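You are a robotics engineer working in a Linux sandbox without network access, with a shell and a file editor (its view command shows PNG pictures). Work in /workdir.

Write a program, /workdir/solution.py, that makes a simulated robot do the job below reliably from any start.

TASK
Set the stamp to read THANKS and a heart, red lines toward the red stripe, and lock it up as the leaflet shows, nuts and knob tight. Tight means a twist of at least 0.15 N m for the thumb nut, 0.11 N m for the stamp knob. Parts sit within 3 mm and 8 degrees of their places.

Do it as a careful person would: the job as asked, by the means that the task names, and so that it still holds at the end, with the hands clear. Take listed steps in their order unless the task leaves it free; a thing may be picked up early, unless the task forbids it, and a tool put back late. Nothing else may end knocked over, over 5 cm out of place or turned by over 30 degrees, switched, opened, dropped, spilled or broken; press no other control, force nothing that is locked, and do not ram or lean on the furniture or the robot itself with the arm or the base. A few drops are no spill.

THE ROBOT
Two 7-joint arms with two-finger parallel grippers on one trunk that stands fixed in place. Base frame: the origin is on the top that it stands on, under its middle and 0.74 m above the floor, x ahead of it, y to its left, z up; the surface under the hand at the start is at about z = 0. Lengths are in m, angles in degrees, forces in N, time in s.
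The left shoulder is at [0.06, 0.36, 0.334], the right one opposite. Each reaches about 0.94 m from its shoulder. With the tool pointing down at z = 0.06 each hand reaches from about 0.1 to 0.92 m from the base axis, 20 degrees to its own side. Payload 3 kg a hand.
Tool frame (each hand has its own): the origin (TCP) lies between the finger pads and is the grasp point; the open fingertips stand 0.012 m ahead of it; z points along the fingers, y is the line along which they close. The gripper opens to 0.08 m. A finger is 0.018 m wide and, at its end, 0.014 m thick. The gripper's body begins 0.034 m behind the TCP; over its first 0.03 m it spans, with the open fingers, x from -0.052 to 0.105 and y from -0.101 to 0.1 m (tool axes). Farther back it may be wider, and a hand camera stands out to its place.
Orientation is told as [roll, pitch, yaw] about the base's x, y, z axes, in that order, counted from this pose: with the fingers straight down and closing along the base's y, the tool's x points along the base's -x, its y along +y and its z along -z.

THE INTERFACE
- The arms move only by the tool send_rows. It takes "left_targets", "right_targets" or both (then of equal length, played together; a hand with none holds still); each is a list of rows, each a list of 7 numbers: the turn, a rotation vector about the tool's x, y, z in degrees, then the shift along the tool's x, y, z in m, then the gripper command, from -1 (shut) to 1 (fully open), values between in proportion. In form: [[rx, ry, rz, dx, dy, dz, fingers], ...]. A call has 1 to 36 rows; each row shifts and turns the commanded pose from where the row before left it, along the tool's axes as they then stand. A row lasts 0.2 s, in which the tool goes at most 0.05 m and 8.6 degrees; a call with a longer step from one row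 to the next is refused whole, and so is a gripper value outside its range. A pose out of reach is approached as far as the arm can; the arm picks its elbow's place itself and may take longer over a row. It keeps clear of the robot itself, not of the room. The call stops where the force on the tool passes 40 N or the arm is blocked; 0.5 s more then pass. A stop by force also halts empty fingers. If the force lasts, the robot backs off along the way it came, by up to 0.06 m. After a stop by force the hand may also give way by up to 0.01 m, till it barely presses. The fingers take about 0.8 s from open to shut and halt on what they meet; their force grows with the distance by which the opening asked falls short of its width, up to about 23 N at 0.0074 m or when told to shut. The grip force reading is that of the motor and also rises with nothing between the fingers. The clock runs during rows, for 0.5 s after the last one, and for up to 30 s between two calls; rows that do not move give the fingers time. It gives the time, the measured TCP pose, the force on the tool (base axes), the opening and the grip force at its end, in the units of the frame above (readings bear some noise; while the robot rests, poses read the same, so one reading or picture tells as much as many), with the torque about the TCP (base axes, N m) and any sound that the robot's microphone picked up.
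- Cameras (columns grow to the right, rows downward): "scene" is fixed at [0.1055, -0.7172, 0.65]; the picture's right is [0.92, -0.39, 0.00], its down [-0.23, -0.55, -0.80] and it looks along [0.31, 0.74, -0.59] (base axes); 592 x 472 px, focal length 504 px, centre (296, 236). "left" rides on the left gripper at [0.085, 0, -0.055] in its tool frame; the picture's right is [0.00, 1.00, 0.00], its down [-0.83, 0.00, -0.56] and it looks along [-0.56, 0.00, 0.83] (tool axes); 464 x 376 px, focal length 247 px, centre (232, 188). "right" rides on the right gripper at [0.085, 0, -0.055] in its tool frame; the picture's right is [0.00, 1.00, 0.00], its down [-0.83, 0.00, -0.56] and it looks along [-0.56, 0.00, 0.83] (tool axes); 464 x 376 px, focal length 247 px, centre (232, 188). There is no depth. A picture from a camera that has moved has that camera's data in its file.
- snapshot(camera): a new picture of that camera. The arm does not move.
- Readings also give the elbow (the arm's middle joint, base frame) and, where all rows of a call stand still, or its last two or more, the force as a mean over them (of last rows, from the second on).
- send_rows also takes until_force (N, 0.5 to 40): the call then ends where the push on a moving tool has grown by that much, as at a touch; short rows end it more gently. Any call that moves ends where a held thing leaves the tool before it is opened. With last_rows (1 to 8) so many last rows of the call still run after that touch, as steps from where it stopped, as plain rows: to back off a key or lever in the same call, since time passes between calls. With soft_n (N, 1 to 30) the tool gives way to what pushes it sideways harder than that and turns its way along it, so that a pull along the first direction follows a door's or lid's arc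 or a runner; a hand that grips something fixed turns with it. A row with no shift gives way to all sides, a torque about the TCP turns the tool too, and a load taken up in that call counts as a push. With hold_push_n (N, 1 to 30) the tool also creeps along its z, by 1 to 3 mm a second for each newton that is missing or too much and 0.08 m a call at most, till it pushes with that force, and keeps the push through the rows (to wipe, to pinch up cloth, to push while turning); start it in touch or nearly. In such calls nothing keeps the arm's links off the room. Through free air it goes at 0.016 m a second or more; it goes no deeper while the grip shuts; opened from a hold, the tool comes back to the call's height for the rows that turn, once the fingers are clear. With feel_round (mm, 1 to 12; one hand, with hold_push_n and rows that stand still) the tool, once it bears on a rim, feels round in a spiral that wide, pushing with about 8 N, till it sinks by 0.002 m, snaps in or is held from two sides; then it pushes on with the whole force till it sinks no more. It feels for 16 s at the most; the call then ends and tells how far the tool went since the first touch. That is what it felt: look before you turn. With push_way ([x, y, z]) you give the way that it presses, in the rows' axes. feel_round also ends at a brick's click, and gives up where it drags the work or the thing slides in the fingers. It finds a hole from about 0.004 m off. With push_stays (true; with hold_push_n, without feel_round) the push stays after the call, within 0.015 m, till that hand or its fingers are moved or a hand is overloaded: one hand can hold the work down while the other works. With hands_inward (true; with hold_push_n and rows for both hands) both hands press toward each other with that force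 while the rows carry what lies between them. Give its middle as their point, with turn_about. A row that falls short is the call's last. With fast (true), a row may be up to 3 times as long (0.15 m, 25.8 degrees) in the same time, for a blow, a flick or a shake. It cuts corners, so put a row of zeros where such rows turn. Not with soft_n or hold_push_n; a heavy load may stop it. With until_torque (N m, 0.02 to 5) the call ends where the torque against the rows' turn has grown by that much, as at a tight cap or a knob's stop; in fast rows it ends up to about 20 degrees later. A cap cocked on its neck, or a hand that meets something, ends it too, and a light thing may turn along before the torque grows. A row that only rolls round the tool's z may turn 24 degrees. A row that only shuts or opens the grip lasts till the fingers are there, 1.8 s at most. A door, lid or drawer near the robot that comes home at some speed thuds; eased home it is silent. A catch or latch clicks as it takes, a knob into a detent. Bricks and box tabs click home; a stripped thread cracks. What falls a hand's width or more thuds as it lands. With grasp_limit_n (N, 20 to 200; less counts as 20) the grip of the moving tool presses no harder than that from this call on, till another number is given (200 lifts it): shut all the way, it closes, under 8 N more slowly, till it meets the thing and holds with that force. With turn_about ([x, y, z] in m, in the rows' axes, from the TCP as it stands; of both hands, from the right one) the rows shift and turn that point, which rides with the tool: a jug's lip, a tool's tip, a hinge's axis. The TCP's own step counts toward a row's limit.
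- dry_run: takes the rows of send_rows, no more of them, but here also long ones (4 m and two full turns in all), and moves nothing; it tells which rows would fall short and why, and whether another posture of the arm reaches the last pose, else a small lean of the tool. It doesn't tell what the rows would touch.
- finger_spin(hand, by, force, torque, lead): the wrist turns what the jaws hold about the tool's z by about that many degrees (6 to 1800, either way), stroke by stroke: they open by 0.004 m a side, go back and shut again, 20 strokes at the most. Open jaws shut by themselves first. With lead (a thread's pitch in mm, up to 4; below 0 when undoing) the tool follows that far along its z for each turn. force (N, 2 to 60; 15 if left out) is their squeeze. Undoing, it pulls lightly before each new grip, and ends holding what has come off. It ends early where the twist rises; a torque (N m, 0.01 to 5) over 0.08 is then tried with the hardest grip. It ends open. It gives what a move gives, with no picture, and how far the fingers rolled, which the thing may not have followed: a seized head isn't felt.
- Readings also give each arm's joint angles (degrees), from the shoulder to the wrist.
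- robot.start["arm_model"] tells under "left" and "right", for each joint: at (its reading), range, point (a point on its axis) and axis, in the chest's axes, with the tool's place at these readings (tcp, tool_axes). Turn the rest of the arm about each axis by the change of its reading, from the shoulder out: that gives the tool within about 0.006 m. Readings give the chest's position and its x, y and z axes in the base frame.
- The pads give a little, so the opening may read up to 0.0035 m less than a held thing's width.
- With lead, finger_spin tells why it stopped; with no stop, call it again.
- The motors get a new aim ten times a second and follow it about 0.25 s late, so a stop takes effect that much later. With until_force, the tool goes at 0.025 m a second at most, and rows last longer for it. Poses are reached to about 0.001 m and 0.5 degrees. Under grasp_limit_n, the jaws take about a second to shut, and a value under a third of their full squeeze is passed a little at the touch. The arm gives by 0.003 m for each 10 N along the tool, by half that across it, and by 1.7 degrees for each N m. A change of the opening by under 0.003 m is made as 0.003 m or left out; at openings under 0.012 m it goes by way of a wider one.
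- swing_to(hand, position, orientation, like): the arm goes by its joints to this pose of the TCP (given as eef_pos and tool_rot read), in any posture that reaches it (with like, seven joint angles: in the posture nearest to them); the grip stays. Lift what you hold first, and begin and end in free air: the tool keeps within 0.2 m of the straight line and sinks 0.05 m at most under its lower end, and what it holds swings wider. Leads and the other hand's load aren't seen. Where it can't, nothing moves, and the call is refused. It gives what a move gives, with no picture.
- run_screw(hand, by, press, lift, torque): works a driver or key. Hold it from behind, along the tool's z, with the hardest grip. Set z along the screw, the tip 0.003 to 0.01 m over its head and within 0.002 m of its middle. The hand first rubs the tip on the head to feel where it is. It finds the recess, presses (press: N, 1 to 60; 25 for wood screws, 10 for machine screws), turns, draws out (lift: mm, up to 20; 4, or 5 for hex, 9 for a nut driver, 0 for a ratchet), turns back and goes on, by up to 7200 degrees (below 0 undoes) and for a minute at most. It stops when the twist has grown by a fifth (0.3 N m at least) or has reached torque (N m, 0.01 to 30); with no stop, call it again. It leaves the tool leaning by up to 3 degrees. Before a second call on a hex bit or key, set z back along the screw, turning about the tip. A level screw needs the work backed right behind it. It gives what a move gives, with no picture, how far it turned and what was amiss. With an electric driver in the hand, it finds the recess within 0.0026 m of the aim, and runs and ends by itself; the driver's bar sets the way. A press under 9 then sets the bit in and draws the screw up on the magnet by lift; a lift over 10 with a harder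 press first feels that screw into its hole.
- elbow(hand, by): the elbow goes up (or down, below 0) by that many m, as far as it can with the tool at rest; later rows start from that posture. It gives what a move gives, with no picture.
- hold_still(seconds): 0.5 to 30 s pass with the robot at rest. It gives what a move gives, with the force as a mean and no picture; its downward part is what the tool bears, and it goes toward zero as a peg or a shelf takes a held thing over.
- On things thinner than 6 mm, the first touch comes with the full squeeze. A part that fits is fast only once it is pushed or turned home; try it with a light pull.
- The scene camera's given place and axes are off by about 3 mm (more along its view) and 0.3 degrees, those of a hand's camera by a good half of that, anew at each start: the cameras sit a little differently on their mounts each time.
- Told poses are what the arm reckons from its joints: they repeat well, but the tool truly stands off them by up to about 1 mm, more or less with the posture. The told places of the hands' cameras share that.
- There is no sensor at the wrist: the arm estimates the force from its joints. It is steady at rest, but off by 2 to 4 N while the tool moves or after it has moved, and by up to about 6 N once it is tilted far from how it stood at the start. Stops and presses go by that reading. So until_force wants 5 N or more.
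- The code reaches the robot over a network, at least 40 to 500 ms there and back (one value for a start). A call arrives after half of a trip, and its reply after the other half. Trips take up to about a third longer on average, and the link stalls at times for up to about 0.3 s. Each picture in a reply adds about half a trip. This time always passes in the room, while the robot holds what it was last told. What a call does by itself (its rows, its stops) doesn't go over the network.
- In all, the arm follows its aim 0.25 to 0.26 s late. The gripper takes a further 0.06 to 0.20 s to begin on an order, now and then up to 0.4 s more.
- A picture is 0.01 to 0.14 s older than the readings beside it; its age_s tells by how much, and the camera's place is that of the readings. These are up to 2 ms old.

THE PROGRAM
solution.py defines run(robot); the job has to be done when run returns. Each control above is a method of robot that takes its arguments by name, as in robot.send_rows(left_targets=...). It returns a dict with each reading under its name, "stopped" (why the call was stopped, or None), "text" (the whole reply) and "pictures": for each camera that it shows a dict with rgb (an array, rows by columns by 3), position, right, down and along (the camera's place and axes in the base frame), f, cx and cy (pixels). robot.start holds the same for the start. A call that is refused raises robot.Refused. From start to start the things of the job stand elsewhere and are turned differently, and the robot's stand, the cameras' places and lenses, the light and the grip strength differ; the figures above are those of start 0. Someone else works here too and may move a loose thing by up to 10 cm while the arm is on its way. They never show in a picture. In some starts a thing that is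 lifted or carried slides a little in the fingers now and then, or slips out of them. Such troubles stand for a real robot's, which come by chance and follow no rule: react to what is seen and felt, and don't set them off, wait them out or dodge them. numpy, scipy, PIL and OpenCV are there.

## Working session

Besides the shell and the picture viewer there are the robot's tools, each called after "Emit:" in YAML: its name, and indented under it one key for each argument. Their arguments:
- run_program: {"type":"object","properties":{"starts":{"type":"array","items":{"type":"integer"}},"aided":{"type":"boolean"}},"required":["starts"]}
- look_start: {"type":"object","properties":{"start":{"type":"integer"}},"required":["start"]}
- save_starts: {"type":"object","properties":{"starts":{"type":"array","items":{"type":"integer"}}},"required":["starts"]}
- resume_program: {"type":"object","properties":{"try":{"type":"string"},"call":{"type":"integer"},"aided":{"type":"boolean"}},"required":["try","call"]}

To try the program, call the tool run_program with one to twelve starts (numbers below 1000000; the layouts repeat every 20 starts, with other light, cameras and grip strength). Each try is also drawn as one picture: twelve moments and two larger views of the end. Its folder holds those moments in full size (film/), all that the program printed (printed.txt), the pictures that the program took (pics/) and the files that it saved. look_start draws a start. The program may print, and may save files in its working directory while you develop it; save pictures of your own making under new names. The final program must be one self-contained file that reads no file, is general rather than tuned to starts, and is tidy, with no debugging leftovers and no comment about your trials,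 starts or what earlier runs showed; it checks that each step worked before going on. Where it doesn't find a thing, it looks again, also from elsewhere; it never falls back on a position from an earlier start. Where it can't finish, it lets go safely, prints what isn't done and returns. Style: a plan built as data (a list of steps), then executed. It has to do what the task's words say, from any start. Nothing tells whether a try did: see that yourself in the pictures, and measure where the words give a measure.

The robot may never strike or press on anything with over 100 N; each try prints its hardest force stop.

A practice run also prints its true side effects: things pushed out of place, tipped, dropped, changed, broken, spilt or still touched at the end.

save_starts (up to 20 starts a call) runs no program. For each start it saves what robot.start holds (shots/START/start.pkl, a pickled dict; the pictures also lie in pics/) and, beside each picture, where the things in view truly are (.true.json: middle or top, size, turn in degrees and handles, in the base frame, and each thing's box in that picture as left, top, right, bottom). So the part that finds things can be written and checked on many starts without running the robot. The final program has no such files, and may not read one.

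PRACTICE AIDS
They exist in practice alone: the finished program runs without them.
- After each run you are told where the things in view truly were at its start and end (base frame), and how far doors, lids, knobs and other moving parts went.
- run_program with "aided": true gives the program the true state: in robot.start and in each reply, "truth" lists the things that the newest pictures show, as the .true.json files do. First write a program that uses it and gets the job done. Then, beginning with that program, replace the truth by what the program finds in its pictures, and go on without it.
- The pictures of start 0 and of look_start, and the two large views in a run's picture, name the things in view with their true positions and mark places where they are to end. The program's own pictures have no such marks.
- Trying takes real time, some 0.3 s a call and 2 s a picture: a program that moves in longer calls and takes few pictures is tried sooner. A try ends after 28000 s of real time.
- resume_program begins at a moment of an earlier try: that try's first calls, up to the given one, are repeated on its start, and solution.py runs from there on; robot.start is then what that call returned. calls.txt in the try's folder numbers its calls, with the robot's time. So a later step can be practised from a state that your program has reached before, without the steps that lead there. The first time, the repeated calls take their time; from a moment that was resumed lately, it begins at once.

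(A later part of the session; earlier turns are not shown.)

```bash
cd /workdir; ls -l --time-style=full-iso runs/*/printed.txt; cut -c1-190 runs/004*/printed.txt
```

```text
-rw-r--r-- 1 agent agent 6229 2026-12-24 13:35:10.448990084 +0000 runs/002_start0/printed.txt
-rw-r--r-- 1 agent agent 6375 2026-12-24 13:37:03.232994206 +0000 runs/003_start0/printed.txt
-rw-r--r-- 1 agent agent 5399 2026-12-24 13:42:43.961006660 +0000 runs/004_start0/printed.txt
-rw-r--r-- 1 agent agent 5538 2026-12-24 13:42:39.753006506 +0000 runs/004_start1/printed.txt
-rw-r--r-- 1 agent agent 5373 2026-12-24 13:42:44.345006674 +0000 runs/004_start2/printed.txt
-rw-r--r-- 1 agent agent 5442 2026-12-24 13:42:41.973006587 +0000 runs/004_start3/printed.txt
swing t 2.6 err mm [-0.4 -0.1  0.1] deg [ 0.  -0.1  0.1] F [0.1, 0.1, 0.3] [71.7, -12.6, -33.9, 152.6, -11.4, 38.4, -42.7] None
clock: 2.6
left_eef_pos: [0.4488, 0.322, 0.3386]
left_tool_rot: [0.0, -0.1, 0.1]
left_contact_force: [0.7, -0.2, -0.2]
left_torque: [0.0, 0.09, -0.03]
left_width: 0.0801
left_grasp_force: 0.1
left_joint angles: [4.5, -28.1, 1.0, 145.9, 0.5, 62.0, 5.2]
left_elbow: [-0.0159, 0.365, 0.6519]
right_eef_p
hold t 3.7 err mm [-0.2  0.   0.1] deg [0. 0. 0.] F [-0.1, 0.3, 0.2] [71.7, -12.5, -33.9, 152.5, -11.3, 38.5, -42.6] None
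hold t 4.9 err mm [-0.2  0.   0.2] deg [0. 0. 0.] F [0.1, 0.2, 0.4] [71.7, -12.5, -33.9, 152.5, -11.3, 38.5, -42.6] None
mv[   0.   80. -100.] t 6.1 err mm [-0.3  0.1  0.4] deg [-0.2  0.   0. ] F [-1.1, -1.2, -0.3] [75.9, 14.1, -26.9, 143.4, 14.8, 24.9, -53.8] None
mv[0. 0. 0.] t 7.0 err mm [-0.3  0.2  0.2] deg [0. 0. 0.] F [-1.0, -1.8, -0.3] [75.7, 14.1, -26.7, 143.4, 15.0, 24.7, -54.0] None
mv[0. 0. 0.] t 7.9 err mm [-0.3  0.2  0.3] deg [0. 0. 0.] F [-1.0, -1.8, -0.1] [75.7, 14.1, -26.7, 143.4, 15.0, 24.7, -54.0] None
mv[0. 0. 0.] t 9.6 err mm [-0.3  0.2  0.2] deg [0. 0. 0.] F [-0.9, -1.9, -0.1] [75.7, 14.1, -26.7, 143.4, 15.0, 24.7, -54.0] None
mv[0.3 0.  0. ] t 10.4 err mm [-0.6  0.2  0.2] deg [0. 0. 0.] F [-0.9, -1.8, 0.1] [75.7, 14.1, -26.7, 143.4, 15.0, 24.7, -54.0] None
mv[0.3 0.  0. ] t 11.3 err mm [ 0.2 -0.3  0.1] deg [0. 0. 0.] F [-1.2, -0.8, -0.7] [75.6, 14.1, -26.7, 143.4, 15.1, 24.7, -54.1] None
mv[0.3 0.  0. ] t 12.2 err mm [-0.1 -0.3  0.1] deg [0. 0. 0.] F [-1.1, -0.9, -0.8] [75.6, 14.1, -26.7, 143.4, 15.1, 24.7, -54.1] None
mv[-0.3  0.   0. ] t 13.0 err mm [ 0.2 -0.3  0.1] deg [0. 0. 0.] F [-1.1, -0.8, -0.6] [75.6, 14.1, -26.7, 143.4, 15.1, 24.7, -54.1] None
mv[-0.3  0.   0. ] t 13.9 err mm [ 0.5 -0.3  0.1] deg [0. 0. 0.] F [-1.1, -1.0, -0.7] [75.6, 14.1, -26.7, 143.4, 15.1, 24.7, -54.1] None
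mv[-0.3  0.   0. ] t 14.7 err mm [-0.2  0.2  0.2] deg [0. 0. 0.] F [-0.1, -1.1, -0.6] [75.7, 14.1, -26.7, 143.4, 15.0, 24.7, -54.0] None
mv[0.  0.3 0. ] t 15.6 err mm [-0.2 -0.1  0.2] deg [0. 0. 0.] F [-0.3, -1.0, -0.6] [75.7, 14.1, -26.7, 143.4, 15.0, 24.7, -54.0] None
mv[0.  0.3 0. ] t 16.5 err mm [-0.2 -0.4  0.2] deg [0. 0. 0.] F [-0.2, -1.1, -0.6] [75.7, 14.1, -26.7, 143.4, 15.0, 24.7, -54.0] None
mv[0.  0.3 0. ] t 17.3 err mm [0.2 0.  0. ] deg [0. 0. 0.] F [0.3, -0.8, -1.1] [75.7, 14.2, -26.6, 143.2, 15.1, 24.8, -54.0] None
mv[ 0.  -0.3  0. ] t 18.2 err mm [0.1 0.3 0. ] deg [0. 0. 0.] F [0.2, -0.7, -1.0] [75.7, 14.2, -26.6, 143.3, 15.1, 24.8, -54.0] None
mv[ 0.  -0.3  0. ] t 19.1 err mm [-0.1 -0.3  0. ] deg [0. 0. 0.] F [0.2, -0.2, 0.2] [75.7, 14.1, -26.7, 143.4, 15.0, 24.7, -54.0] None
mv[ 0.  -0.3  0. ] t 19.9 err mm [-0.1  0.1  0. ] deg [0. 0. 0.] F [0.2, -0.1, 0.1] [75.7, 14.1, -26.6, 143.4, 15.0, 24.7, -54.0] None
mv[1. 0. 0.] t 20.8 err mm [-0.1 -0.1 -0.1] deg [0. 0. 0.] F [-0.2, 0.2, 0.3] [75.5, 14.1, -26.6, 143.4, 15.1, 24.7, -54.1] None
mv[-1.  0.  0.] t 21.7 err mm [-0.3  0.3 -0.2] deg [-0.  -0.1  0. ] F [0.0, -1.1, 0.5] [75.6, 14.1, -26.6, 143.4, 15.0, 24.7, -54.0] None
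mv[0. 1. 0.] t 22.6 err mm [ 0.3  0.1 -0.3] deg [0. 0. 0.] F [-0.8, -1.6, 0.2] [75.6, 14.2, -26.5, 143.2, 15.1, 24.7, -54.0] None
mv[ 0. -1.  0.] t 23.4 err mm [-0.2  0.2 -0.1] deg [0. 0. 0.] F [-1.2, -0.7, -0.5] [75.6, 14.1, -26.6, 143.5, 15.0, 24.6, -54.0] None
mv[  0.   0. -10.] t 24.5 err mm [-0.3  0.4 -0. ] deg [0. 0. 0.] F [-0.5, 0.0, 1.9] [74.6, 15.7, -25.3, 143.2, 16.8, 23.4, -55.2] None
mv[  0.   0. -10.] t 25.6 err mm [-0.3  0.4  0.3] deg [0. 0. 0.] F [-0.7, -0.3, 0.5] [73.6, 17.4, -23.9, 142.9, 18.4, 22.3, -56.5] None
mv[  0.   0. -10.] t 27.6 err mm [0.2 0.1 0.1] deg [0. 0. 0.] F [-0.8, -1.3, 0.8] [72.4, 19.1, -22.3, 142.4, 20.1, 21.0, -57.7] None
mv[ 0.  0. 30.] t 29.1 err mm [ 0.1  0.1 -0.1] deg [0. 0. 0.] F [0.2, -1.0, -2.1] [74.7, 14.0, -25.8, 143.4, 14.5, 24.6, -53.6] None
mv[  0. 200.   0.] t 30.8 err mm [ 0.3  0.7 -0.5] deg [-0.3  0.   0. ] F [-0.8, -0.2, -0.5] [79.6, 34.5, -21.1, 108.9, 18.2, 40.2, -42.2] None
mv[0. 0. 0.] t 32.0 err mm [ 0.3  0.2 -0.3] deg [-0.  -0.1  0. ] F [-1.2, -0.1, -1.0] [79.5, 34.3, -21.0, 109.2, 18.3, 39.8, -42.4] None
mv[   0. -200.    0.] t 34.3 err mm [-0.2  0.  -0.3] deg [0. 0. 0.] F [1.2, 0.5, -0.5] [76.0, 14.1, -27.0, 143.4, 15.3, 24.7, -54.2] None
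swing t 37.3 err mm [-0.5  0.5 -0.2] deg [ 0.   0.1 -0.2] F [0.7, -1.3, -0.3] [112.1, 28.0, -46.9, 131.4, 37.4, 34.5, 36.8] None
mv[0. 0. 0.] t 38.1 err mm [-0.3  0.4 -0.1] deg [ 0.   0.1 -0.1] F [0.7, -1.6, 0.0] [112.0, 28.0, -46.9, 131.4, 37.4, 34.5, 36.6] None
swing t 39.2 err mm [ 0.4 -0.1 -0.4] deg [-0.21  0.06  0.  ] F [-0.2, -1.8, -0.7] [106.3, 31.8, -40.9, 122.4, 34.2, 37.8, 31.7] None
mv[0. 0. 0.] t 40.1 err mm [ 0.3 -0.2 -0.2] deg [-0.02  0.1  -0.1 ] F [-0.5, -1.4, -0.8] [106.3, 31.7, -40.8, 122.5, 34.3, 37.6, 31.7] None
swing t 44.3 err mm [ 0.1 -0.1 -0.2] deg [-0.02 -0.1   0.1 ] F [0.2, 0.2, 0.1] [102.0, -16.1, -85.2, 165.3, -46.3, 22.6, -109.2] None
mv[0. 0. 0.] t 45.1 err mm [ 0.2  0.  -0.2] deg [-0.02 -0.1   0.  ] F [0.2, 0.4, 0.2] [102.0, -16.1, -85.2, 165.3, -46.3, 22.6, -109.1] None
swing t 49.6 err mm [0.5 0.1 0.2] deg [-0.1   0.17 -0.3 ] F [-1.8, -1.2, 0.8] [98.4, 24.9, -68.2, 148.6, 48.7, 31.3, 48.3] None
mv[0. 0. 0.] t 50.5 err mm [0.4 0.1 0.2] deg [-0.1   0.17 -0.2 ] F [-2.0, -1.3, 0.9] [98.4, 24.8, -68.2, 148.6, 48.7, 31.3, 48.2] None
41.52332663536072
swing t 2.5 err mm [-0.4 -0.5  0. ] deg [ 0.1 -0.2  0.3] F [-0.7, 2.3, -0.9] [72.3, -12.7, -34.5, 152.7, -11.7, 38.2, -42.6] None
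clock: 2.5
left_eef_pos: [0.4599, 0.3195, 0.3316]
left_tool_rot: [0.0, 0.0, 0.0]
left_contact_force: [-0.2, -0.2, -0.8]
left_torque: [0.05, -0.02, -0.03]
left_width: 0.0801
left_grasp_force: 0.0
left_joint angles: [2.2, -25.5, 3.4, 144.8, 1.7, 60.7, 4.4]
left_elbow: [-0.002, 0.3569, 0.655]
right_eef
hold t 3.6 err mm [ 0.  -0.6  0. ] deg [ 0.1 -0.2  0.1] F [-0.7, 2.3, -0.9] [72.2, -12.7, -34.5, 152.6, -11.6, 38.3, -42.6] None
hold t 4.7 err mm [ 0.  -0.6  0.1] deg [ 0.1 -0.2  0.1] F [-0.7, 2.3, -0.8] [72.2, -12.7, -34.5, 152.6, -11.6, 38.3, -42.6] None
mv[   0.   80. -100.] t 5.9 err mm [ 0.1 -0.7 -0.4] deg [-0.1 -0.1  0.1] F [-0.3, 1.7, -0.4] [76.4, 14.2, -27.3, 143.5, 15.3, 24.7, -54.4] None
mv[0. 0. 0.] t 6.8 err mm [-0.3 -0.3 -0.2] deg [ 0.1 -0.1  0.1] F [-0.9, 0.4, -0.6] [76.3, 14.1, -27.2, 143.6, 15.5, 24.4, -54.4] None
mv[0. 0. 0.] t 7.7 err mm [-0.3 -0.3 -0.2] deg [ 0.1 -0.1  0.1] F [-0.8, 0.3, -0.5] [76.3, 14.1, -27.2, 143.6, 15.5, 24.4, -54.4] None
mv[0. 0. 0.] t 9.4 err mm [-0.3 -0.3 -0.2] deg [ 0.1 -0.1  0.1] F [-0.9, 0.4, -0.6] [76.3, 14.1, -27.2, 143.6, 15.5, 24.4, -54.4] None
mv[0.3 0.  0. ] t 10.2 err mm [ 0.   0.4 -0.3] deg [ 0.1 -0.1  0.1] F [-1.0, 0.2, -1.3] [76.2, 14.2, -27.2, 143.4, 15.5, 24.5, -54.5] None
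mv[0.3 0.  0. ] t 11.1 err mm [-0.3  0.4 -0.2] deg [ 0.1 -0.1  0.1] F [-1.1, 0.3, -1.2] [76.2, 14.2, -27.2, 143.4, 15.5, 24.5, -54.5] None
mv[0.3 0.  0. ] t 11.9 err mm [-0.6  0.4 -0.2] deg [ 0.1 -0.1  0.1] F [-1.0, 0.2, -1.3] [76.2, 14.2, -27.2, 143.4, 15.5, 24.5, -54.5] None
mv[-0.3  0.   0. ] t 12.7 err mm [-0.3  0.4 -0.2] deg [ 0.1 -0.1  0.1] F [-1.1, 0.2, -1.3] [76.2, 14.2, -27.2, 143.4, 15.5, 24.5, -54.5] None
mv[-0.3  0.   0. ] t 13.5 err mm [ 0.   0.4 -0.2] deg [ 0.1 -0.1  0.1] F [-1.1, 0.3, -1.3] [76.2, 14.2, -27.2, 143.4, 15.5, 24.5, -54.5] None
mv[-0.3  0.   0. ] t 14.4 err mm [ 0.3  0.4 -0.2] deg [ 0.1 -0.1  0.1] F [-1.0, 0.2, -1.3] [76.2, 14.2, -27.2, 143.4, 15.5, 24.5, -54.5] None
mv[0.  0.3 0. ] t 15.2 err mm [ 0.3  0.1 -0.2] deg [ 0.1 -0.1  0.1] F [-1.0, 0.2, -1.3] [76.2, 14.2, -27.2, 143.4, 15.5, 24.5, -54.5] None
mv[0.  0.3 0. ] t 16.1 err mm [ 0.3 -0.2 -0.2] deg [ 0.1 -0.1  0.1] F [-1.1, 0.3, -1.3] [76.2, 14.2, -27.2, 143.4, 15.5, 24.5, -54.5] None
mv[0.  0.3 0. ] t 16.9 err mm [ 0.1  0.4 -0.3] deg [ 0.1 -0.1  0.1] F [0.2, 1.9, -0.2] [76.3, 14.3, -27.1, 143.3, 15.5, 24.5, -54.4] None
mv[ 0.  -0.3  0. ] t 17.7 err mm [ 0.1  0.7 -0.3] deg [ 0.1 -0.1  0.1] F [0.1, 1.8, -0.1] [76.3, 14.3, -27.1, 143.3, 15.5, 24.5, -54.4] None
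mv[ 0.  -0.3  0. ] t 18.6 err mm [ 0.4  0.  -0.3] deg [ 0.1 -0.1  0.1] F [0.3, 1.5, 0.7] [76.2, 14.2, -27.1, 143.4, 15.5, 24.5, -54.5] None
mv[ 0.  -0.3  0. ] t 19.4 err mm [ 0.4  0.3 -0.3] deg [ 0.1 -0.1  0.1] F [0.3, 1.5, 0.7] [76.2, 14.2, -27.1, 143.4, 15.5, 24.5, -54.5] None
mv[1. 0. 0.] t 20.3 err mm [-0.6  0.3 -0.3] deg [ 0.1 -0.1  0.1] F [0.2, 1.5, 0.8] [76.2, 14.2, -27.1, 143.4, 15.5, 24.5, -54.5] None
mv[-1.  0.  0.] t 21.1 err mm [ 0.4  0.3 -0.3] deg [ 0.1 -0.1  0.1] F [0.3, 1.5, 0.7] [76.2, 14.2, -27.1, 143.4, 15.5, 24.5, -54.5] None
mv[0. 1. 0.] t 22.0 err mm [-0.1  0.5 -0.3] deg [ 0.1 -0.1  0.1] F [0.0, 1.0, -1.3] [76.2, 14.3, -27.1, 143.3, 15.5, 24.5, -54.4] None
mv[ 0. -1.  0.] t 22.8 err mm [ 0.2 -0.1 -0.5] deg [ 0.1 -0.1  0.1] F [-1.7, 1.6, -1.6] [76.1, 14.2, -27.1, 143.4, 15.5, 24.5, -54.5] None
mv[  0.   0. -10.] t 23.9 err mm [-0.3 -0.4  0.1] deg [ 0.1 -0.1  0.1] F [-1.0, -0.4, -0.5] [75.2, 15.7, -25.8, 143.3, 17.2, 23.2, -55.7] None
mv[  0.   0. -10.] t 24.9 err mm [-0.4  0.2  0.4] deg [ 0.1 -0.1  0.1] F [-0.3, -0.8, -1.0] [74.2, 17.3, -24.3, 143.0, 18.9, 22.1, -56.9] None
mv[  0.   0. -10.] t 27.1 err mm [0.2 0.5 0.2] deg [ 0.1 -0.1  0.1] F [-0.1, 1.6, 0.1] [72.9, 19.1, -22.8, 142.5, 20.7, 20.9, -58.2] None
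mv[ 0.  0. 30.] t 28.5 err mm [-0.1  0.1 -0.3] deg [ 0.1 -0.1  0.1] F [-0.3, 0.2, -0.8] [75.3, 14.1, -26.3, 143.5, 14.9, 24.4, -54.1] None
mv[  0. 200.   0.] t 30.1 err mm [-0.8  0.1 -0.3] deg [-0.4  0.   0. ] F [-1.3, 0.4, -0.2] [79.1, 34.2, -20.6, 109.1, 17.6, 40.1, -41.9] None
mv[0. 0. 0.] t 31.4 err mm [-0.5 -0.4  0.1] deg [-0.1  0.   0. ] F [-1.0, -0.1, -0.9] [79.0, 34.0, -20.5, 109.4, 17.8, 39.7, -42.1] None
mv[   0. -200.    0.] t 33.6 err mm [-0.3 -0.1  0.2] deg [-0.1  0.   0. ] F [-1.0, 1.4, -0.3] [75.4, 14.0, -26.4, 143.5, 14.8, 24.7, -53.8] None
swing t 36.6 err mm [-0.1  0.1 -0.3] deg [-0.  -0.2 -0.1] F [-1.1, 0.8, -0.4] [112.4, 28.1, -47.1, 131.6, 37.4, 34.2, 36.6] None
mv[0. 0. 0.] t 37.4 err mm [ 0.   0.1 -0.2] deg [ 0.  -0.2  0. ] F [-1.0, 0.9, -0.2] [112.4, 28.0, -47.1, 131.6, 37.4, 34.2, 36.5] None
swing t 38.5 err mm [-0.2  0.1 -0.3] deg [-0.16 -0.23 -0.1 ] F [0.1, 0.6, -2.4] [106.8, 31.9, -41.2, 122.5, 34.3, 37.6, 31.9] None
mv[0. 0. 0.] t 39.4 err mm [ 0.  -0.1 -0.2] deg [ 0.12 -0.08  0.  ] F [-0.4, 0.6, 0.1] [106.6, 31.7, -40.9, 122.7, 34.6, 37.3, 31.4] None
swing t 43.2 err mm [0.2 0.2 0.1] deg [-0.05 -0.3  -0.1 ] F [0.0, 0.8, 1.2] [104.7, -35.9, -92.4, 162.2, -69.7, 38.9, -93.9] None
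mv[0. 0. 0.] t 44.0 err mm [0.3 0.2 0.2] deg [-0.15 -0.28 -0.2 ] F [0.0, 1.0, 1.3] [104.7, -35.9, -92.4, 162.2, -69.6, 38.9, -93.9] None
swing t 48.2 err mm [ 0.2 -0.2 -0.3] deg [-0.04 -0.14  0.  ] F [-1.2, 1.4, -0.4] [98.3, 24.5, -67.9, 148.8, 48.8, 30.7, 47.9] None
mv[0. 0. 0.] t 49.0 err mm [ 0.1 -0.1 -0.3] deg [-0.04 -0.14  0.1 ] F [-1.3, 1.4, -0.5] [98.3, 24.5, -67.9, 148.8, 48.7, 30.7, 47.8] None
40.58474516868591
swing t 2.2 err mm [-0.2  0.4 -0.4] deg [-0.3 -0.2  0. ] F [1.0, 0.4, 0.0] [44.4, -10.4, -5.4, 152.6, -2.2, 37.9, -49.1] None
clock: 2.2
left_eef_pos: [0.5378, 0.1839, 0.317]
left_tool_rot: [0.0, 0.0, 0.0]
left_contact_force: [0.0, 0.0, 0.0]
left_torque: [0.0, -0.01, -0.01]
left_width: 0.08
left_grasp_force: 0.0
left_joint angles: [14.4, -5.6, 5.7, 127.4, 0.6, 58.1, 19.8]
left_elbow: [0.1068, 0.3389, 0.6569]
right_eef_pos:
hold t 3.4 err mm [ 0.   0.3 -0.2] deg [-0.3 -0.1 -0.2] F [1.0, 0.5, 0.0] [44.4, -10.4, -5.4, 152.6, -2.1, 37.9, -49.1] None
hold t 4.6 err mm [ 0.   0.3 -0.2] deg [-0.3 -0.1 -0.2] F [1.2, 0.5, 0.0] [44.4, -10.4, -5.4, 152.6, -2.1, 37.9, -49.1] None
mv[   0.   80. -100.] t 5.9 err mm [-0.6  0.3  0.2] deg [-0.2  0.1  0.2] F [0.3, -1.4, 0.5] [47.9, 12.4, -1.0, 143.7, 0.3, 24.1, -43.6] None
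mv[0. 0. 0.] t 6.8 err mm [-0.5  0.4  0.4] deg [0.  0.  0.2] F [0.7, -1.3, 0.8] [47.8, 12.3, -0.9, 143.8, 0.5, 23.8, -43.8] None
mv[0. 0. 0.] t 7.7 err mm [-0.5  0.4  0.4] deg [0.  0.  0.2] F [0.8, -1.3, 0.9] [47.8, 12.3, -0.9, 143.8, 0.5, 23.9, -43.8] None
mv[0. 0. 0.] t 9.5 err mm [-0.5  0.4  0.4] deg [0.  0.  0.2] F [0.7, -1.2, 0.8] [47.8, 12.3, -0.9, 143.8, 0.5, 23.9, -43.8] None
mv[0.3 0.  0. ] t 10.4 err mm [0.2 0.1 0.2] deg [0.  0.  0.2] F [0.2, -0.6, 0.0] [47.7, 12.4, -0.9, 143.7, 0.5, 23.9, -43.9] None
mv[0.3 0.  0. ] t 11.3 err mm [-0.1  0.1  0.2] deg [0.  0.  0.2] F [0.2, -0.6, 0.1] [47.7, 12.4, -0.9, 143.7, 0.5, 23.9, -43.8] None
mv[0.3 0.  0. ] t 12.2 err mm [-0.4  0.1  0.2] deg [0.  0.  0.2] F [0.2, -0.6, 0.0] [47.7, 12.4, -0.9, 143.7, 0.5, 23.9, -43.8] None
mv[-0.3  0.   0. ] t 13.1 err mm [-0.1  0.1  0.2] deg [0.  0.  0.2] F [0.2, -0.6, 0.1] [47.7, 12.4, -0.9, 143.7, 0.5, 23.9, -43.8] None
mv[-0.3  0.   0. ] t 14.0 err mm [0.2 0.1 0.2] deg [0.  0.  0.2] F [0.2, -0.6, 0.1] [47.7, 12.4, -0.9, 143.7, 0.5, 23.9, -43.8] None
mv[-0.3  0.   0. ] t 14.9 err mm [0.5 0.1 0.2] deg [0.  0.  0.2] F [0.2, -0.6, 0.0] [47.7, 12.4, -0.9, 143.7, 0.5, 23.9, -43.8] None
mv[0.  0.3 0. ] t 15.8 err mm [ 0.5 -0.2  0.2] deg [0.  0.  0.2] F [0.2, -0.6, 0.0] [47.7, 12.4, -0.9, 143.7, 0.5, 23.9, -43.8] None
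mv[0.  0.3 0. ] t 16.8 err mm [ 0.5 -0.5  0.2] deg [0.  0.  0.2] F [0.2, -0.6, 0.0] [47.7, 12.4, -0.9, 143.7, 0.5, 23.9, -43.8] None
mv[0.  0.3 0. ] t 17.7 err mm [-0.4  0.6  0.2] deg [0.  0.  0.2] F [1.5, -1.3, 0.4] [47.8, 12.4, -0.9, 143.6, 0.4, 23.9, -43.6] None
mv[ 0.  -0.3  0. ] t 18.7 err mm [-0.7 -0.1 -0.1] deg [0.  0.  0.2] F [1.3, 0.1, -0.2] [47.8, 12.4, -0.9, 143.8, 0.5, 23.8, -43.7] None
mv[ 0.  -0.3  0. ] t 19.6 err mm [-0.7  0.2 -0.1] deg [0.  0.  0.2] F [1.3, 0.1, -0.2] [47.8, 12.4, -0.9, 143.8, 0.5, 23.8, -43.7] None
mv[ 0.  -0.3  0. ] t 20.5 err mm [-0.7  0.5 -0.1] deg [0.  0.  0.2] F [1.3, 0.1, -0.1] [47.8, 12.4, -0.9, 143.8, 0.5, 23.8, -43.7] None
mv[1. 0. 0.] t 21.4 err mm [-0.2  0.   0.1] deg [0.  0.  0.2] F [0.1, -1.0, -0.4] [47.7, 12.5, -0.9, 143.6, 0.5, 23.9, -43.9] None
mv[-1.  0.  0.] t 22.4 err mm [0.  0.4 0.1] deg [0.  0.  0.2] F [1.3, -0.2, 0.1] [47.7, 12.4, -0.9, 143.8, 0.4, 23.8, -43.8] None
mv[0. 1. 0.] t 23.3 err mm [ 0.1  0.2 -0.1] deg [0.  0.  0.2] F [1.0, -0.2, 0.2] [47.8, 12.5, -0.9, 143.6, 0.4, 23.9, -43.7] None
mv[ 0. -1.  0.] t 24.2 err mm [ 0.1  0.4 -0.1] deg [0.  0.  0.2] F [1.8, -0.2, 0.5] [47.7, 12.4, -0.9, 143.8, 0.5, 23.8, -43.8] None
mv[  0.   0. -10.] t 25.3 err mm [0.1 0.4 0.1] deg [0.  0.  0.2] F [0.2, -1.1, -0.5] [47.6, 14.0, -0.8, 143.5, 0.5, 22.5, -43.8] None
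mv[  0.   0. -10.] t 26.5 err mm [0.2 0.7 0.4] deg [0.  0.  0.2] F [-0.3, 0.2, 0.5] [47.5, 15.6, -0.6, 143.3, 0.5, 21.0, -43.8] None
mv[  0.   0. -10.] t 28.6 err mm [-0.1  0.6  0.1] deg [0.  0.  0.2] F [1.0, -1.6, 0.0] [47.4, 17.3, -0.5, 143.1, 0.5, 19.6, -43.7] None
mv[ 0.  0. 30.] t 30.1 err mm [-0.2  0.1  0.1] deg [0.  0.  0.2] F [0.3, -0.6, -1.9] [47.2, 12.4, -0.4, 143.8, 0.2, 23.9, -43.6] None
mv[  0. 200.   0.] t 32.6 err mm [ 0.1  0.  -0.2] deg [0.  0.  0.2] F [0.5, -0.5, -0.7] [58.2, 32.1, 1.2, 109.8, -1.1, 38.1, -30.2] None
mv[0. 0. 0.] t 33.9 err mm [ 0.  -0.1 -0.3] deg [0.  0.  0.2] F [0.6, -0.5, -0.8] [58.2, 32.1, 1.2, 109.8, -1.1, 38.1, -30.2] None
mv[   0. -200.    0.] t 37.0 err mm [0.2 0.3 0.4] deg [0.  0.  0.2] F [-1.0, 0.6, -0.6] [46.2, 12.4, 0.5, 143.7, -0.3, 23.9, -43.3] None
swing t 39.8 err mm [ 0.6  0.3 -0.1] deg [-0.  -0.3 -0.2] F [0.7, -0.4, -1.0] [112.7, 28.3, -47.5, 131.5, 37.7, 34.4, 36.5] None
mv[0. 0. 0.] t 40.7 err mm [ 0.7  0.1 -0.1] deg [ 0.  -0.2  0. ] F [0.7, -0.4, -0.8] [112.7, 28.3, -47.5, 131.5, 37.7, 34.3, 36.4] None
swing t 41.9 err mm [ 0.3  0.1 -0.3] deg [-0.14 -0.33  0.1 ] F [-0.6, -0.7, 0.0] [106.4, 31.8, -40.8, 122.5, 34.0, 37.4, 31.8] None
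mv[0. 0. 0.] t 42.8 err mm [ 0.1  0.  -0.2] deg [ 0.05 -0.3   0.  ] F [-0.6, -0.9, 0.0] [106.4, 31.7, -40.8, 122.7, 34.2, 37.2, 31.8] None
swing t 46.6 err mm [ 0.  -0.2 -0.2] deg [-0.02 -0.1   0.1 ] F [0.9, -0.7, 1.1] [104.4, -42.1, -93.1, 161.7, -73.6, 44.3, -92.2] None
mv[0. 0. 0.] t 47.5 err mm [ 0.2 -0.1 -0.1] deg [-0.02 -0.1   0.  ] F [0.9, -0.8, 1.0] [104.5, -42.1, -93.1, 161.7, -73.6, 44.3, -92.2] None
swing t 51.7 err mm [-0.1  0.5 -0.1] deg [-0.1   0.17 -0.  ] F [0.6, -0.5, 0.3] [98.9, 25.4, -68.5, 148.5, 49.6, 31.6, 47.4] None
mv[0. 0. 0.] t 52.6 err mm [-0.2  0.5  0. ] deg [-0.1   0.17  0.1 ] F [0.5, -0.5, 0.3] [98.9, 25.4, -68.5, 148.5, 49.5, 31.6, 47.3] None
43.874109745025635
swing t 2.1 err mm [ 0.   0.5 -0.5] deg [ 0.1 -0.   0. ] F [1.8, -0.8, 0.9] [44.3, -10.4, -5.4, 152.7, -1.5, 37.7, -49.9] None
clock: 2.1
left_eef_pos: [0.5817, 0.0795, 0.2663]
left_tool_rot: [0.0, 0.0, 0.0]
left_contact_force: [-0.2, 0.0, -0.1]
left_torque: [-0.02, 0.0, 0.03]
left_width: 0.0801
left_grasp_force: 0.1
left_joint angles: [24.4, 11.4, 4.0, 113.9, -1.0, 54.7, 29.0]
left_elbow: [0.1879, 0.296, 0.6279]
right_eef_
hold t 3.2 err mm [ 0.1  0.3 -0.4] deg [ 0.2  0.1 -0.1] F [1.8, -0.9, 0.8] [44.3, -10.4, -5.4, 152.7, -1.3, 37.7, -49.9] None
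hold t 4.3 err mm [ 0.1  0.3 -0.4] deg [ 0.2  0.1 -0.1] F [1.6, -0.8, 0.9] [44.3, -10.4, -5.4, 152.7, -1.3, 37.7, -49.9] None
mv[   0.   80. -100.] t 5.5 err mm [-0.3  0.1 -0.3] deg [-0.1  0.2 -0.1] F [-1.1, 0.7, 1.3] [47.9, 12.5, -1.0, 143.7, 0.7, 24.0, -43.7] None
mv[0. 0. 0.] t 6.4 err mm [-0.3  0.  -0.2] deg [ 0.2  0.1 -0.1] F [-1.6, 0.7, 0.9] [47.8, 12.4, -1.0, 143.9, 0.9, 23.6, -43.9] None
mv[0. 0. 0.] t 7.2 err mm [-0.3  0.  -0.2] deg [ 0.1  0.1 -0.1] F [-1.6, 0.6, 1.1] [47.8, 12.4, -1.0, 143.9, 0.9, 23.7, -43.9] None
mv[0. 0. 0.] t 8.9 err mm [-0.3  0.  -0.2] deg [ 0.1  0.1 -0.1] F [-1.5, 0.7, 1.0] [47.8, 12.4, -1.0, 143.9, 0.9, 23.7, -43.9] None
mv[0.3 0.  0. ] t 9.7 err mm [-0.6  0.  -0.2] deg [ 0.1  0.1 -0.1] F [-1.5, 0.8, 0.9] [47.8, 12.4, -1.0, 143.9, 0.9, 23.7, -43.9] None
mv[0.3 0.  0. ] t 10.6 err mm [ 0.3 -0.4 -0.4] deg [ 0.1  0.1 -0.1] F [-2.5, 1.0, 1.2] [47.7, 12.5, -1.0, 143.8, 0.9, 23.7, -44.0] None
mv[0.3 0.  0. ] t 11.4 err mm [-0.  -0.3 -0.4] deg [ 0.1  0.1 -0.1] F [-2.4, 1.2, 1.2] [47.7, 12.5, -1.0, 143.8, 0.9, 23.7, -44.0] None
mv[-0.3  0.   0. ] t 12.2 err mm [ 0.3 -0.3 -0.4] deg [ 0.1  0.1 -0.1] F [-2.4, 1.1, 1.2] [47.7, 12.5, -1.0, 143.8, 0.9, 23.7, -44.0] None
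mv[-0.3  0.   0. ] t 13.1 err mm [ 0.6 -0.3 -0.4] deg [ 0.1  0.1 -0.1] F [-2.5, 1.2, 1.2] [47.7, 12.5, -1.0, 143.8, 0.9, 23.7, -44.0] None
mv[-0.3  0.   0. ] t 13.9 err mm [-0.2 -0.1 -0.6] deg [ 0.1 -0.  -0.1] F [-1.5, 1.6, 1.6] [47.8, 12.4, -0.9, 143.9, 0.8, 23.6, -43.9] None
mv[0.  0.3 0. ] t 14.7 err mm [-0.2 -0.5 -0.6] deg [ 0.1  0.1 -0.1] F [-1.5, 1.5, 1.5] [47.8, 12.4, -0.9, 143.9, 0.9, 23.6, -43.9] None
mv[0.  0.3 0. ] t 15.6 err mm [0.1 0.2 0.4] deg [ 0.1  0.1 -0.1] F [-0.9, 1.0, 0.5] [47.8, 12.4, -0.9, 143.7, 0.8, 23.9, -43.8] None
mv[0.  0.3 0. ] t 16.4 err mm [ 0.2 -0.1  0.3] deg [ 0.1  0.1 -0.1] F [-0.8, 1.1, 0.6] [47.8, 12.4, -0.9, 143.7, 0.8, 23.9, -43.8] None
mv[ 0.  -0.3  0. ] t 17.4 err mm [0.2 0.2 0.3] deg [ 0.1  0.1 -0.1] F [-1.0, 1.1, 0.6] [47.8, 12.4, -0.9, 143.7, 0.8, 23.9, -43.8] None
mv[ 0.  -0.3  0. ] t 18.2 err mm [0.2 0.5 0.3] deg [ 0.1  0.1 -0.1] F [-1.0, 0.9, 0.5] [47.8, 12.4, -0.9, 143.7, 0.8, 23.9, -43.8] None
mv[ 0.  -0.3  0. ] t 19.0 err mm [-0.2 -0.1  0.6] deg [ 0.2 -0.  -0.1] F [-1.3, 0.6, 1.0] [47.7, 12.3, -0.9, 143.9, 0.8, 23.8, -43.9] None
mv[1. 0. 0.] t 19.9 err mm [0.3 0.5 0.6] deg [ 0.1  0.1 -0.1] F [0.1, 0.4, 1.0] [47.7, 12.4, -0.9, 143.6, 0.9, 23.9, -43.9] None
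mv[-1.  0.  0.] t 20.8 err mm [0.  0.6 0.3] deg [ 0.1 -0.  -0.1] F [0.5, 0.5, 1.2] [47.8, 12.4, -0.9, 143.8, 0.8, 23.8, -43.8] None
mv[0. 1. 0.] t 21.7 err mm [ 0.1 -0.5  0.3] deg [ 0.1  0.1 -0.1] F [0.4, 0.5, 1.1] [47.8, 12.4, -0.9, 143.7, 0.8, 23.8, -43.8] None
mv[ 0. -1.  0.] t 22.5 err mm [0.1 0.5 0.3] deg [ 0.1  0.1 -0.1] F [0.6, 0.4, 1.2] [47.8, 12.4, -0.9, 143.7, 0.8, 23.8, -43.8] None
mv[  0.   0. -10.] t 23.5 err mm [-0.4  0.   0.2] deg [ 0.1  0.1 -0.1] F [0.0, -0.7, 2.0] [47.6, 13.9, -0.8, 143.7, 0.9, 22.3, -43.9] None
mv[  0.   0. -10.] t 24.6 err mm [-0.1  0.1  0.2] deg [ 0.1  0.1 -0.1] F [0.4, 0.0, 1.6] [47.5, 15.6, -0.7, 143.5, 0.9, 20.9, -43.9] None
mv[  0.   0. -10.] t 26.6 err mm [-0.4  0.1  0.2] deg [ 0.1  0.1 -0.1] F [0.1, 1.4, 0.7] [47.4, 17.2, -0.5, 143.3, 0.9, 19.5, -43.9] None
mv[ 0.  0. 30.] t 28.0 err mm [0.1 0.1 0.1] deg [ 0.1  0.1 -0.1] F [0.0, -0.4, -0.3] [47.2, 12.4, -0.4, 143.8, 0.6, 23.7, -43.6] None
mv[  0. 200.   0.] t 29.7 err mm [-0.3  0.1 -0.1] deg [-0.1  0.1 -0.1] F [-0.3, -1.3, -0.3] [58.0, 32.1, 1.4, 109.7, -1.1, 38.4, -29.8] None
mv[0. 0. 0.] t 30.9 err mm [-0.4  0.1  0.2] deg [ 0.1 -0.  -0.1] F [-0.3, -1.8, -0.4] [58.0, 32.0, 1.5, 109.9, -1.1, 38.0, -29.9] None
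mv[   0. -200.    0.] t 33.1 err mm [-0.4 -0.2  0.4] deg [ 0.1  0.1 -0.1] F [0.7, 0.2, 1.2] [48.6, 12.3, -1.7, 143.9, 1.2, 23.8, -44.1] None
swing t 35.9 err mm [-0.1  0.1 -0.6] deg [-0.2 -0.2 -0.1] F [0.0, -0.3, 1.2] [112.7, 28.3, -47.5, 131.5, 37.6, 34.5, 36.6] None
mv[0. 0. 0.] t 36.8 err mm [ 0.  -0.1 -0.5] deg [-0.2 -0.2 -0. ] F [-0.1, -0.4, 1.2] [112.7, 28.3, -47.4, 131.5, 37.5, 34.5, 36.5] None
swing t 37.8 err mm [-0.1 -0.4 -0.5] deg [ 0.08  0.12 -0.1 ] F [-0.1, -0.7, 0.9] [106.0, 31.5, -40.4, 122.6, 34.2, 37.4, 31.8] None
mv[0. 0. 0.] t 38.6 err mm [ 0.3 -0.2 -0.6] deg [-0.02  0.1  -0.1 ] F [-0.1, 0.0, 0.9] [106.0, 31.6, -40.4, 122.5, 34.1, 37.5, 31.8] None
swing t 43.1 err mm [ 0.6  0.2 -0.1] deg [ 0.08 -0.12  0.1 ] F [0.0, -0.8, 1.2] [91.2, -8.6, -70.0, 167.2, -27.8, 17.5, -122.0] None
mv[0. 0. 0.] t 43.9 err mm [ 0.7  0.  -0.2] deg [-0.02 -0.1   0.1 ] F [0.0, -0.9, 1.1] [91.2, -8.5, -70.1, 167.2, -27.8, 17.5, -122.0] None
swing t 48.7 err mm [-0.4  0.4 -0.5] deg [-0.05  0.09 -0.  ] F [-1.2, 1.0, -0.5] [98.3, 24.6, -67.9, 148.7, 48.5, 30.9, 48.1] None
mv[0. 0. 0.] t 49.6 err mm [-0.3  0.4 -0.4] deg [-0.05  0.09  0.1 ] F [-1.3, 1.1, -0.5] [98.3, 24.5, -67.9, 148.7, 48.5, 30.9, 48.0] None
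40.54287838935852
```

```bash
cd /workdir
cat > dev/base1.py <<'E'
import numpy as np, time
from scipy.spatial.transform import Rotation as Rot
np.set_printoptions(precision=4,suppress=True,linewidth=200)
R0=np.diag([-1.,1.,-1.])
LOG=open('log.txt','w')
def log(*a): print(*a,file=LOG,flush=True)
def rpy2R(r): return Rot.from_euler('xyz',r,degrees=True).as_matrix()@R0
def R2rpy(R): return Rot.from_matrix(R@R0).as_euler('xyz',degrees=True)
class A:
    def __init__(s,robot,h):
        s.r=robot; s.h=h; s.last=robot.start; s.w=s.last[h+'_width']; s.sync()
    def meas(s): return np.array(s.last[s.h+'_eef_pos']),rpy2R(s.last[s.h+'_tool_rot'])
    def sync(s): s.p,s.R=s.meas()
    def rep(s,tag):
        l=s.last;h=s.h
        log(tag,'cmd',s.p,'is',l[h+'_eef_pos'],l[h+'_tool_rot'],'F',l[h+'_contact_force'],'T',l[h+'_torque'],'w',l[h+'_width'],l[h+'_grasp_force'],l['stopped'] or '')
        extra=[x for x in l['text'].split('\n') if not x.startswith(('left','right','chest','clock'))]
        if extra: log('    TEXT',extra)
    def swing(s,p,rpy,like=None):
        kw={} if like is None else dict(like=like)
        s.last=s.r.swing_to(hand=s.h,position=list(map(float,p)),orientation=list(map(float,rpy)),**kw); s.p=np.array(p,float); s.R=rpy2R(rpy); s.rep('swing')
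    def go(s,p=None,rpy=None,w=None,step=0.04,d=None,pad=0,tag='go',quiet=False,**kw):
        p0,Ra=s.p,s.R; Rb=Ra if rpy is None else rpy2R(rpy); p=np.array(p0 if p is None else p,float)
        if d is not None: p=p+np.array(d)/1000
        if w is not None: s.w=w
        g=float(np.clip(s.w/0.04-1,-1,1))
        rv=Rot.from_matrix(Ra.T@Rb).as_rotvec()
        n=int(max(1,np.ceil(np.linalg.norm(p-p0)/step),np.ceil(np.degrees(np.linalg.norm(rv))/8)))
        rows=[];Rc=Ra
        for i in range(n):
            rows.append([*np.degrees(rv/n),*(Rc.T@(p-p0)/n),g]); Rc=Rc@Rot.from_rotvec(rv/n).as_matrix()
        rows=[[float(x) for x in r] for r in rows]+[[0,0,0,0,0,0,g]]*pad
        s.last=s.r.send_rows(**{s.h+'_targets':rows},**kw)
        s.p,s.R=p,Rb
        if not quiet: s.rep(tag)
        if s.last['stopped'] or 'hold_push_n' in kw or 'soft_n' in kw: s.sync()
        return s.last
    def call(s,name,**kw):
        s.last=getattr(s.r,name)(hand=s.h,**kw); s.rep(name+str(kw)); s.sync(); s.w=s.last[s.h+'_width']; return s.last
    def snap(s,c=None): return s.r.snapshot(camera=c or s.h)
def truth(r,name): return [t for t in r['truth'] if name in t['name']]
E
cat dev/base1.py > solution.py; cat >> solution.py <<'E'
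def run(robot):
    L=A(robot,'left');R=A(robot,'right')
    L.swing([.35,.5,.3],[0,0,0])
    R.swing([.303,-.016,.12],[0,0,69])
    R.go([.303,-.016,.06],w=0.034);R.snap()
    R.go([.303,-.016,.035]); R.go(w=0); R.go(d=[0,0,45]);R.snap()
    R.go([.353,.010,.08],[0,0,90]);R.snap()
    z0=0.051
    def tr(dx,dy):
        R.go([.353+dx/1000,.010+dy/1000,z0],[0,0,90],quiet=True)
        a=R.meas()[0]
        R.go(d=[0,0,-9],step=.002,until_force=6,quiet=True)
        b=R.meas()[0]
        log('try',dx,dy,(a-[.353,.01,0])*1000,(b-[.353,.01,0])*1000,R.last['right_contact_force'],R.last['stopped'])
        R.go([R.p[0],R.p[1],z0+.001],quiet=True)
    for d in (0,.4,.8,1.2,1.6,2.2,-.4,-.8,-1.2,-1.6,-2.2): tr(d,0)
    R.rep('');R.snap()
    for d in (.4,.8,1.2,1.6,2.2,-.4,-.8,-1.2,-1.6,-2.2): tr(0,d)
    R.rep('');R.snap()
    R.go([.3545,.0115,z0],[0,0,90]);R.go(d=[0,0,-9],step=.002,until_force=6)
    R.go(pad=1,hold_push_n=6,feel_round=3);R.snap()
    R.go(w=.03);R.go(d=[0,0,50]); log(truth(R.snap(),'letter h'))
    # plate
    R.swing([.398,-.235,.12],[0,0,90]); r=R.snap(); t=truth(r,'plate')[0];log(t)
    R.go([.398,-.235,.06],w=.055);R.snap()
    R.go([.398,-.235,.025]);R.go(w=0);R.snap()
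    R.go(d=[0,0,50]);log(truth(R.snap(),'plate'))
    R.go([.353,.01,.075]);R.snap()
    R.go([.353,.01,.062]);R.snap()
    R.go(d=[0,0,-20],step=.002,until_force=6);R.snap()
    R.go(w=.05);R.go(d=[0,0,50]);log(truth(R.snap(),'plate'))
    R.swing([.307,-.32,.12],[0,0,60]);R.go([.307,-.32,.05],w=.04);R.snap();R.go([.307,-.32,.021]);R.go(w=0);R.snap()
    R.go(d=[0,0,70]);R.snap();R.go([.353,-.08,.09],[0,0,60]);R.go([.353,-.08,.07]);R.snap()
    R.go(d=[0,0,-15],step=.002,until_force=6);R.snap()
    for i in range(3):
        R.call('finger_spin',by=1800,lead=1.0,torque=0.2);log(truth(R.snap(),'nut'))
E
```

```text
(no output)
```

Emit:
run_program:
  starts: [7]
  aided: true

```text
start 7: the program ran to its end; ended at 135 s after 119 calls; force stops 0; side effects: none; picture: runs/005_start7/film.png
truly, at the start (base frame, m): letter k block middle [0.357, 0.338, 0.021], turned 106.0 degrees; heart block middle [0.314, 0.279, 0.021], turned 158.0 degrees; letter a block middle [0.269, 0.124, 0.021], turned -133.0 degrees; letter s block middle [0.192, -0.043, 0.021], turned -6.0 degrees; letter t block middle [0.446, 0.152, 0.021], turned 157.0 degrees; letter n block middle [0.244, 0.082, 0.021], turned -66.0 degrees; letter h block middle [0.303, -0.016, 0.021], turned 69.0 degrees; locking plate middle [0.398, -0.235, 0.024], turned -90.0 degrees; thumb nut middle [0.35, -0.355, 0.013], turned 136.0 degrees; thumb nut middle [0.307, -0.32, 0.013], turned -86.0 degrees; stamp knob middle [0.341, -0.237, 0.021], turned -87.0 degrees; stamp leaflet middle [0.593, 0.01, 0.133], turned -90.0 degrees; letter e block middle [0.408, 0.191, 0.021], turned -90.0 degrees; stamp frame middle [0.353, 0.01, 0.029], turned -90.0 degrees; stamp parts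 board middle [0.323, 0.01, 0.008], turned -90.0 degrees; letter r block middle [0.268, 0.315, 0.021], turned 0.0 degrees
truly, at the end (base frame, m): letter k block middle [0.357, 0.338, 0.021], turned 106.0 degrees; heart block middle [0.314, 0.279, 0.021], turned 158.0 degrees; letter a block middle [0.269, 0.124, 0.021], turned -133.0 degrees; letter s block middle [0.192, -0.043, 0.021], turned -6.0 degrees; letter t block middle [0.446, 0.152, 0.021], turned 157.0 degrees; letter n block middle [0.244, 0.082, 0.021], turned -66.0 degrees; letter h block middle [0.353, 0.01, 0.021], turned 90.0 degrees; locking plate middle [0.353, 0.01, 0.044], turned -90.0 degrees; thumb nut middle [0.35, -0.355, 0.013], turned 136.0 degrees; thumb nut middle [0.344, -0.125, 0.013], turned -86.0 degrees; stamp knob middle [0.331, -0.238, 0.021], turned -151.0 degrees; stamp frame middle [0.352, 0.01, 0.029], turned -90.0 degrees; stamp parts board middle [0.323, 0.01, 0.008], turned -90.0 degrees; stamp leaflet middle [0.593, 0.01, 0.133], turned -90.0 degrees; teal stitched napkin middle [0.286, 0.602, 0.001], its own corners [[0.418, 0.48, 0.001], [0.409, 0.724, 0.002], [0.163, 0.718, 0.001], [0.171, 0.474, 0.003]], 100% lying open; letter e block middle [0.408, 0.191, 0.021], turned -90.0 degrees
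```

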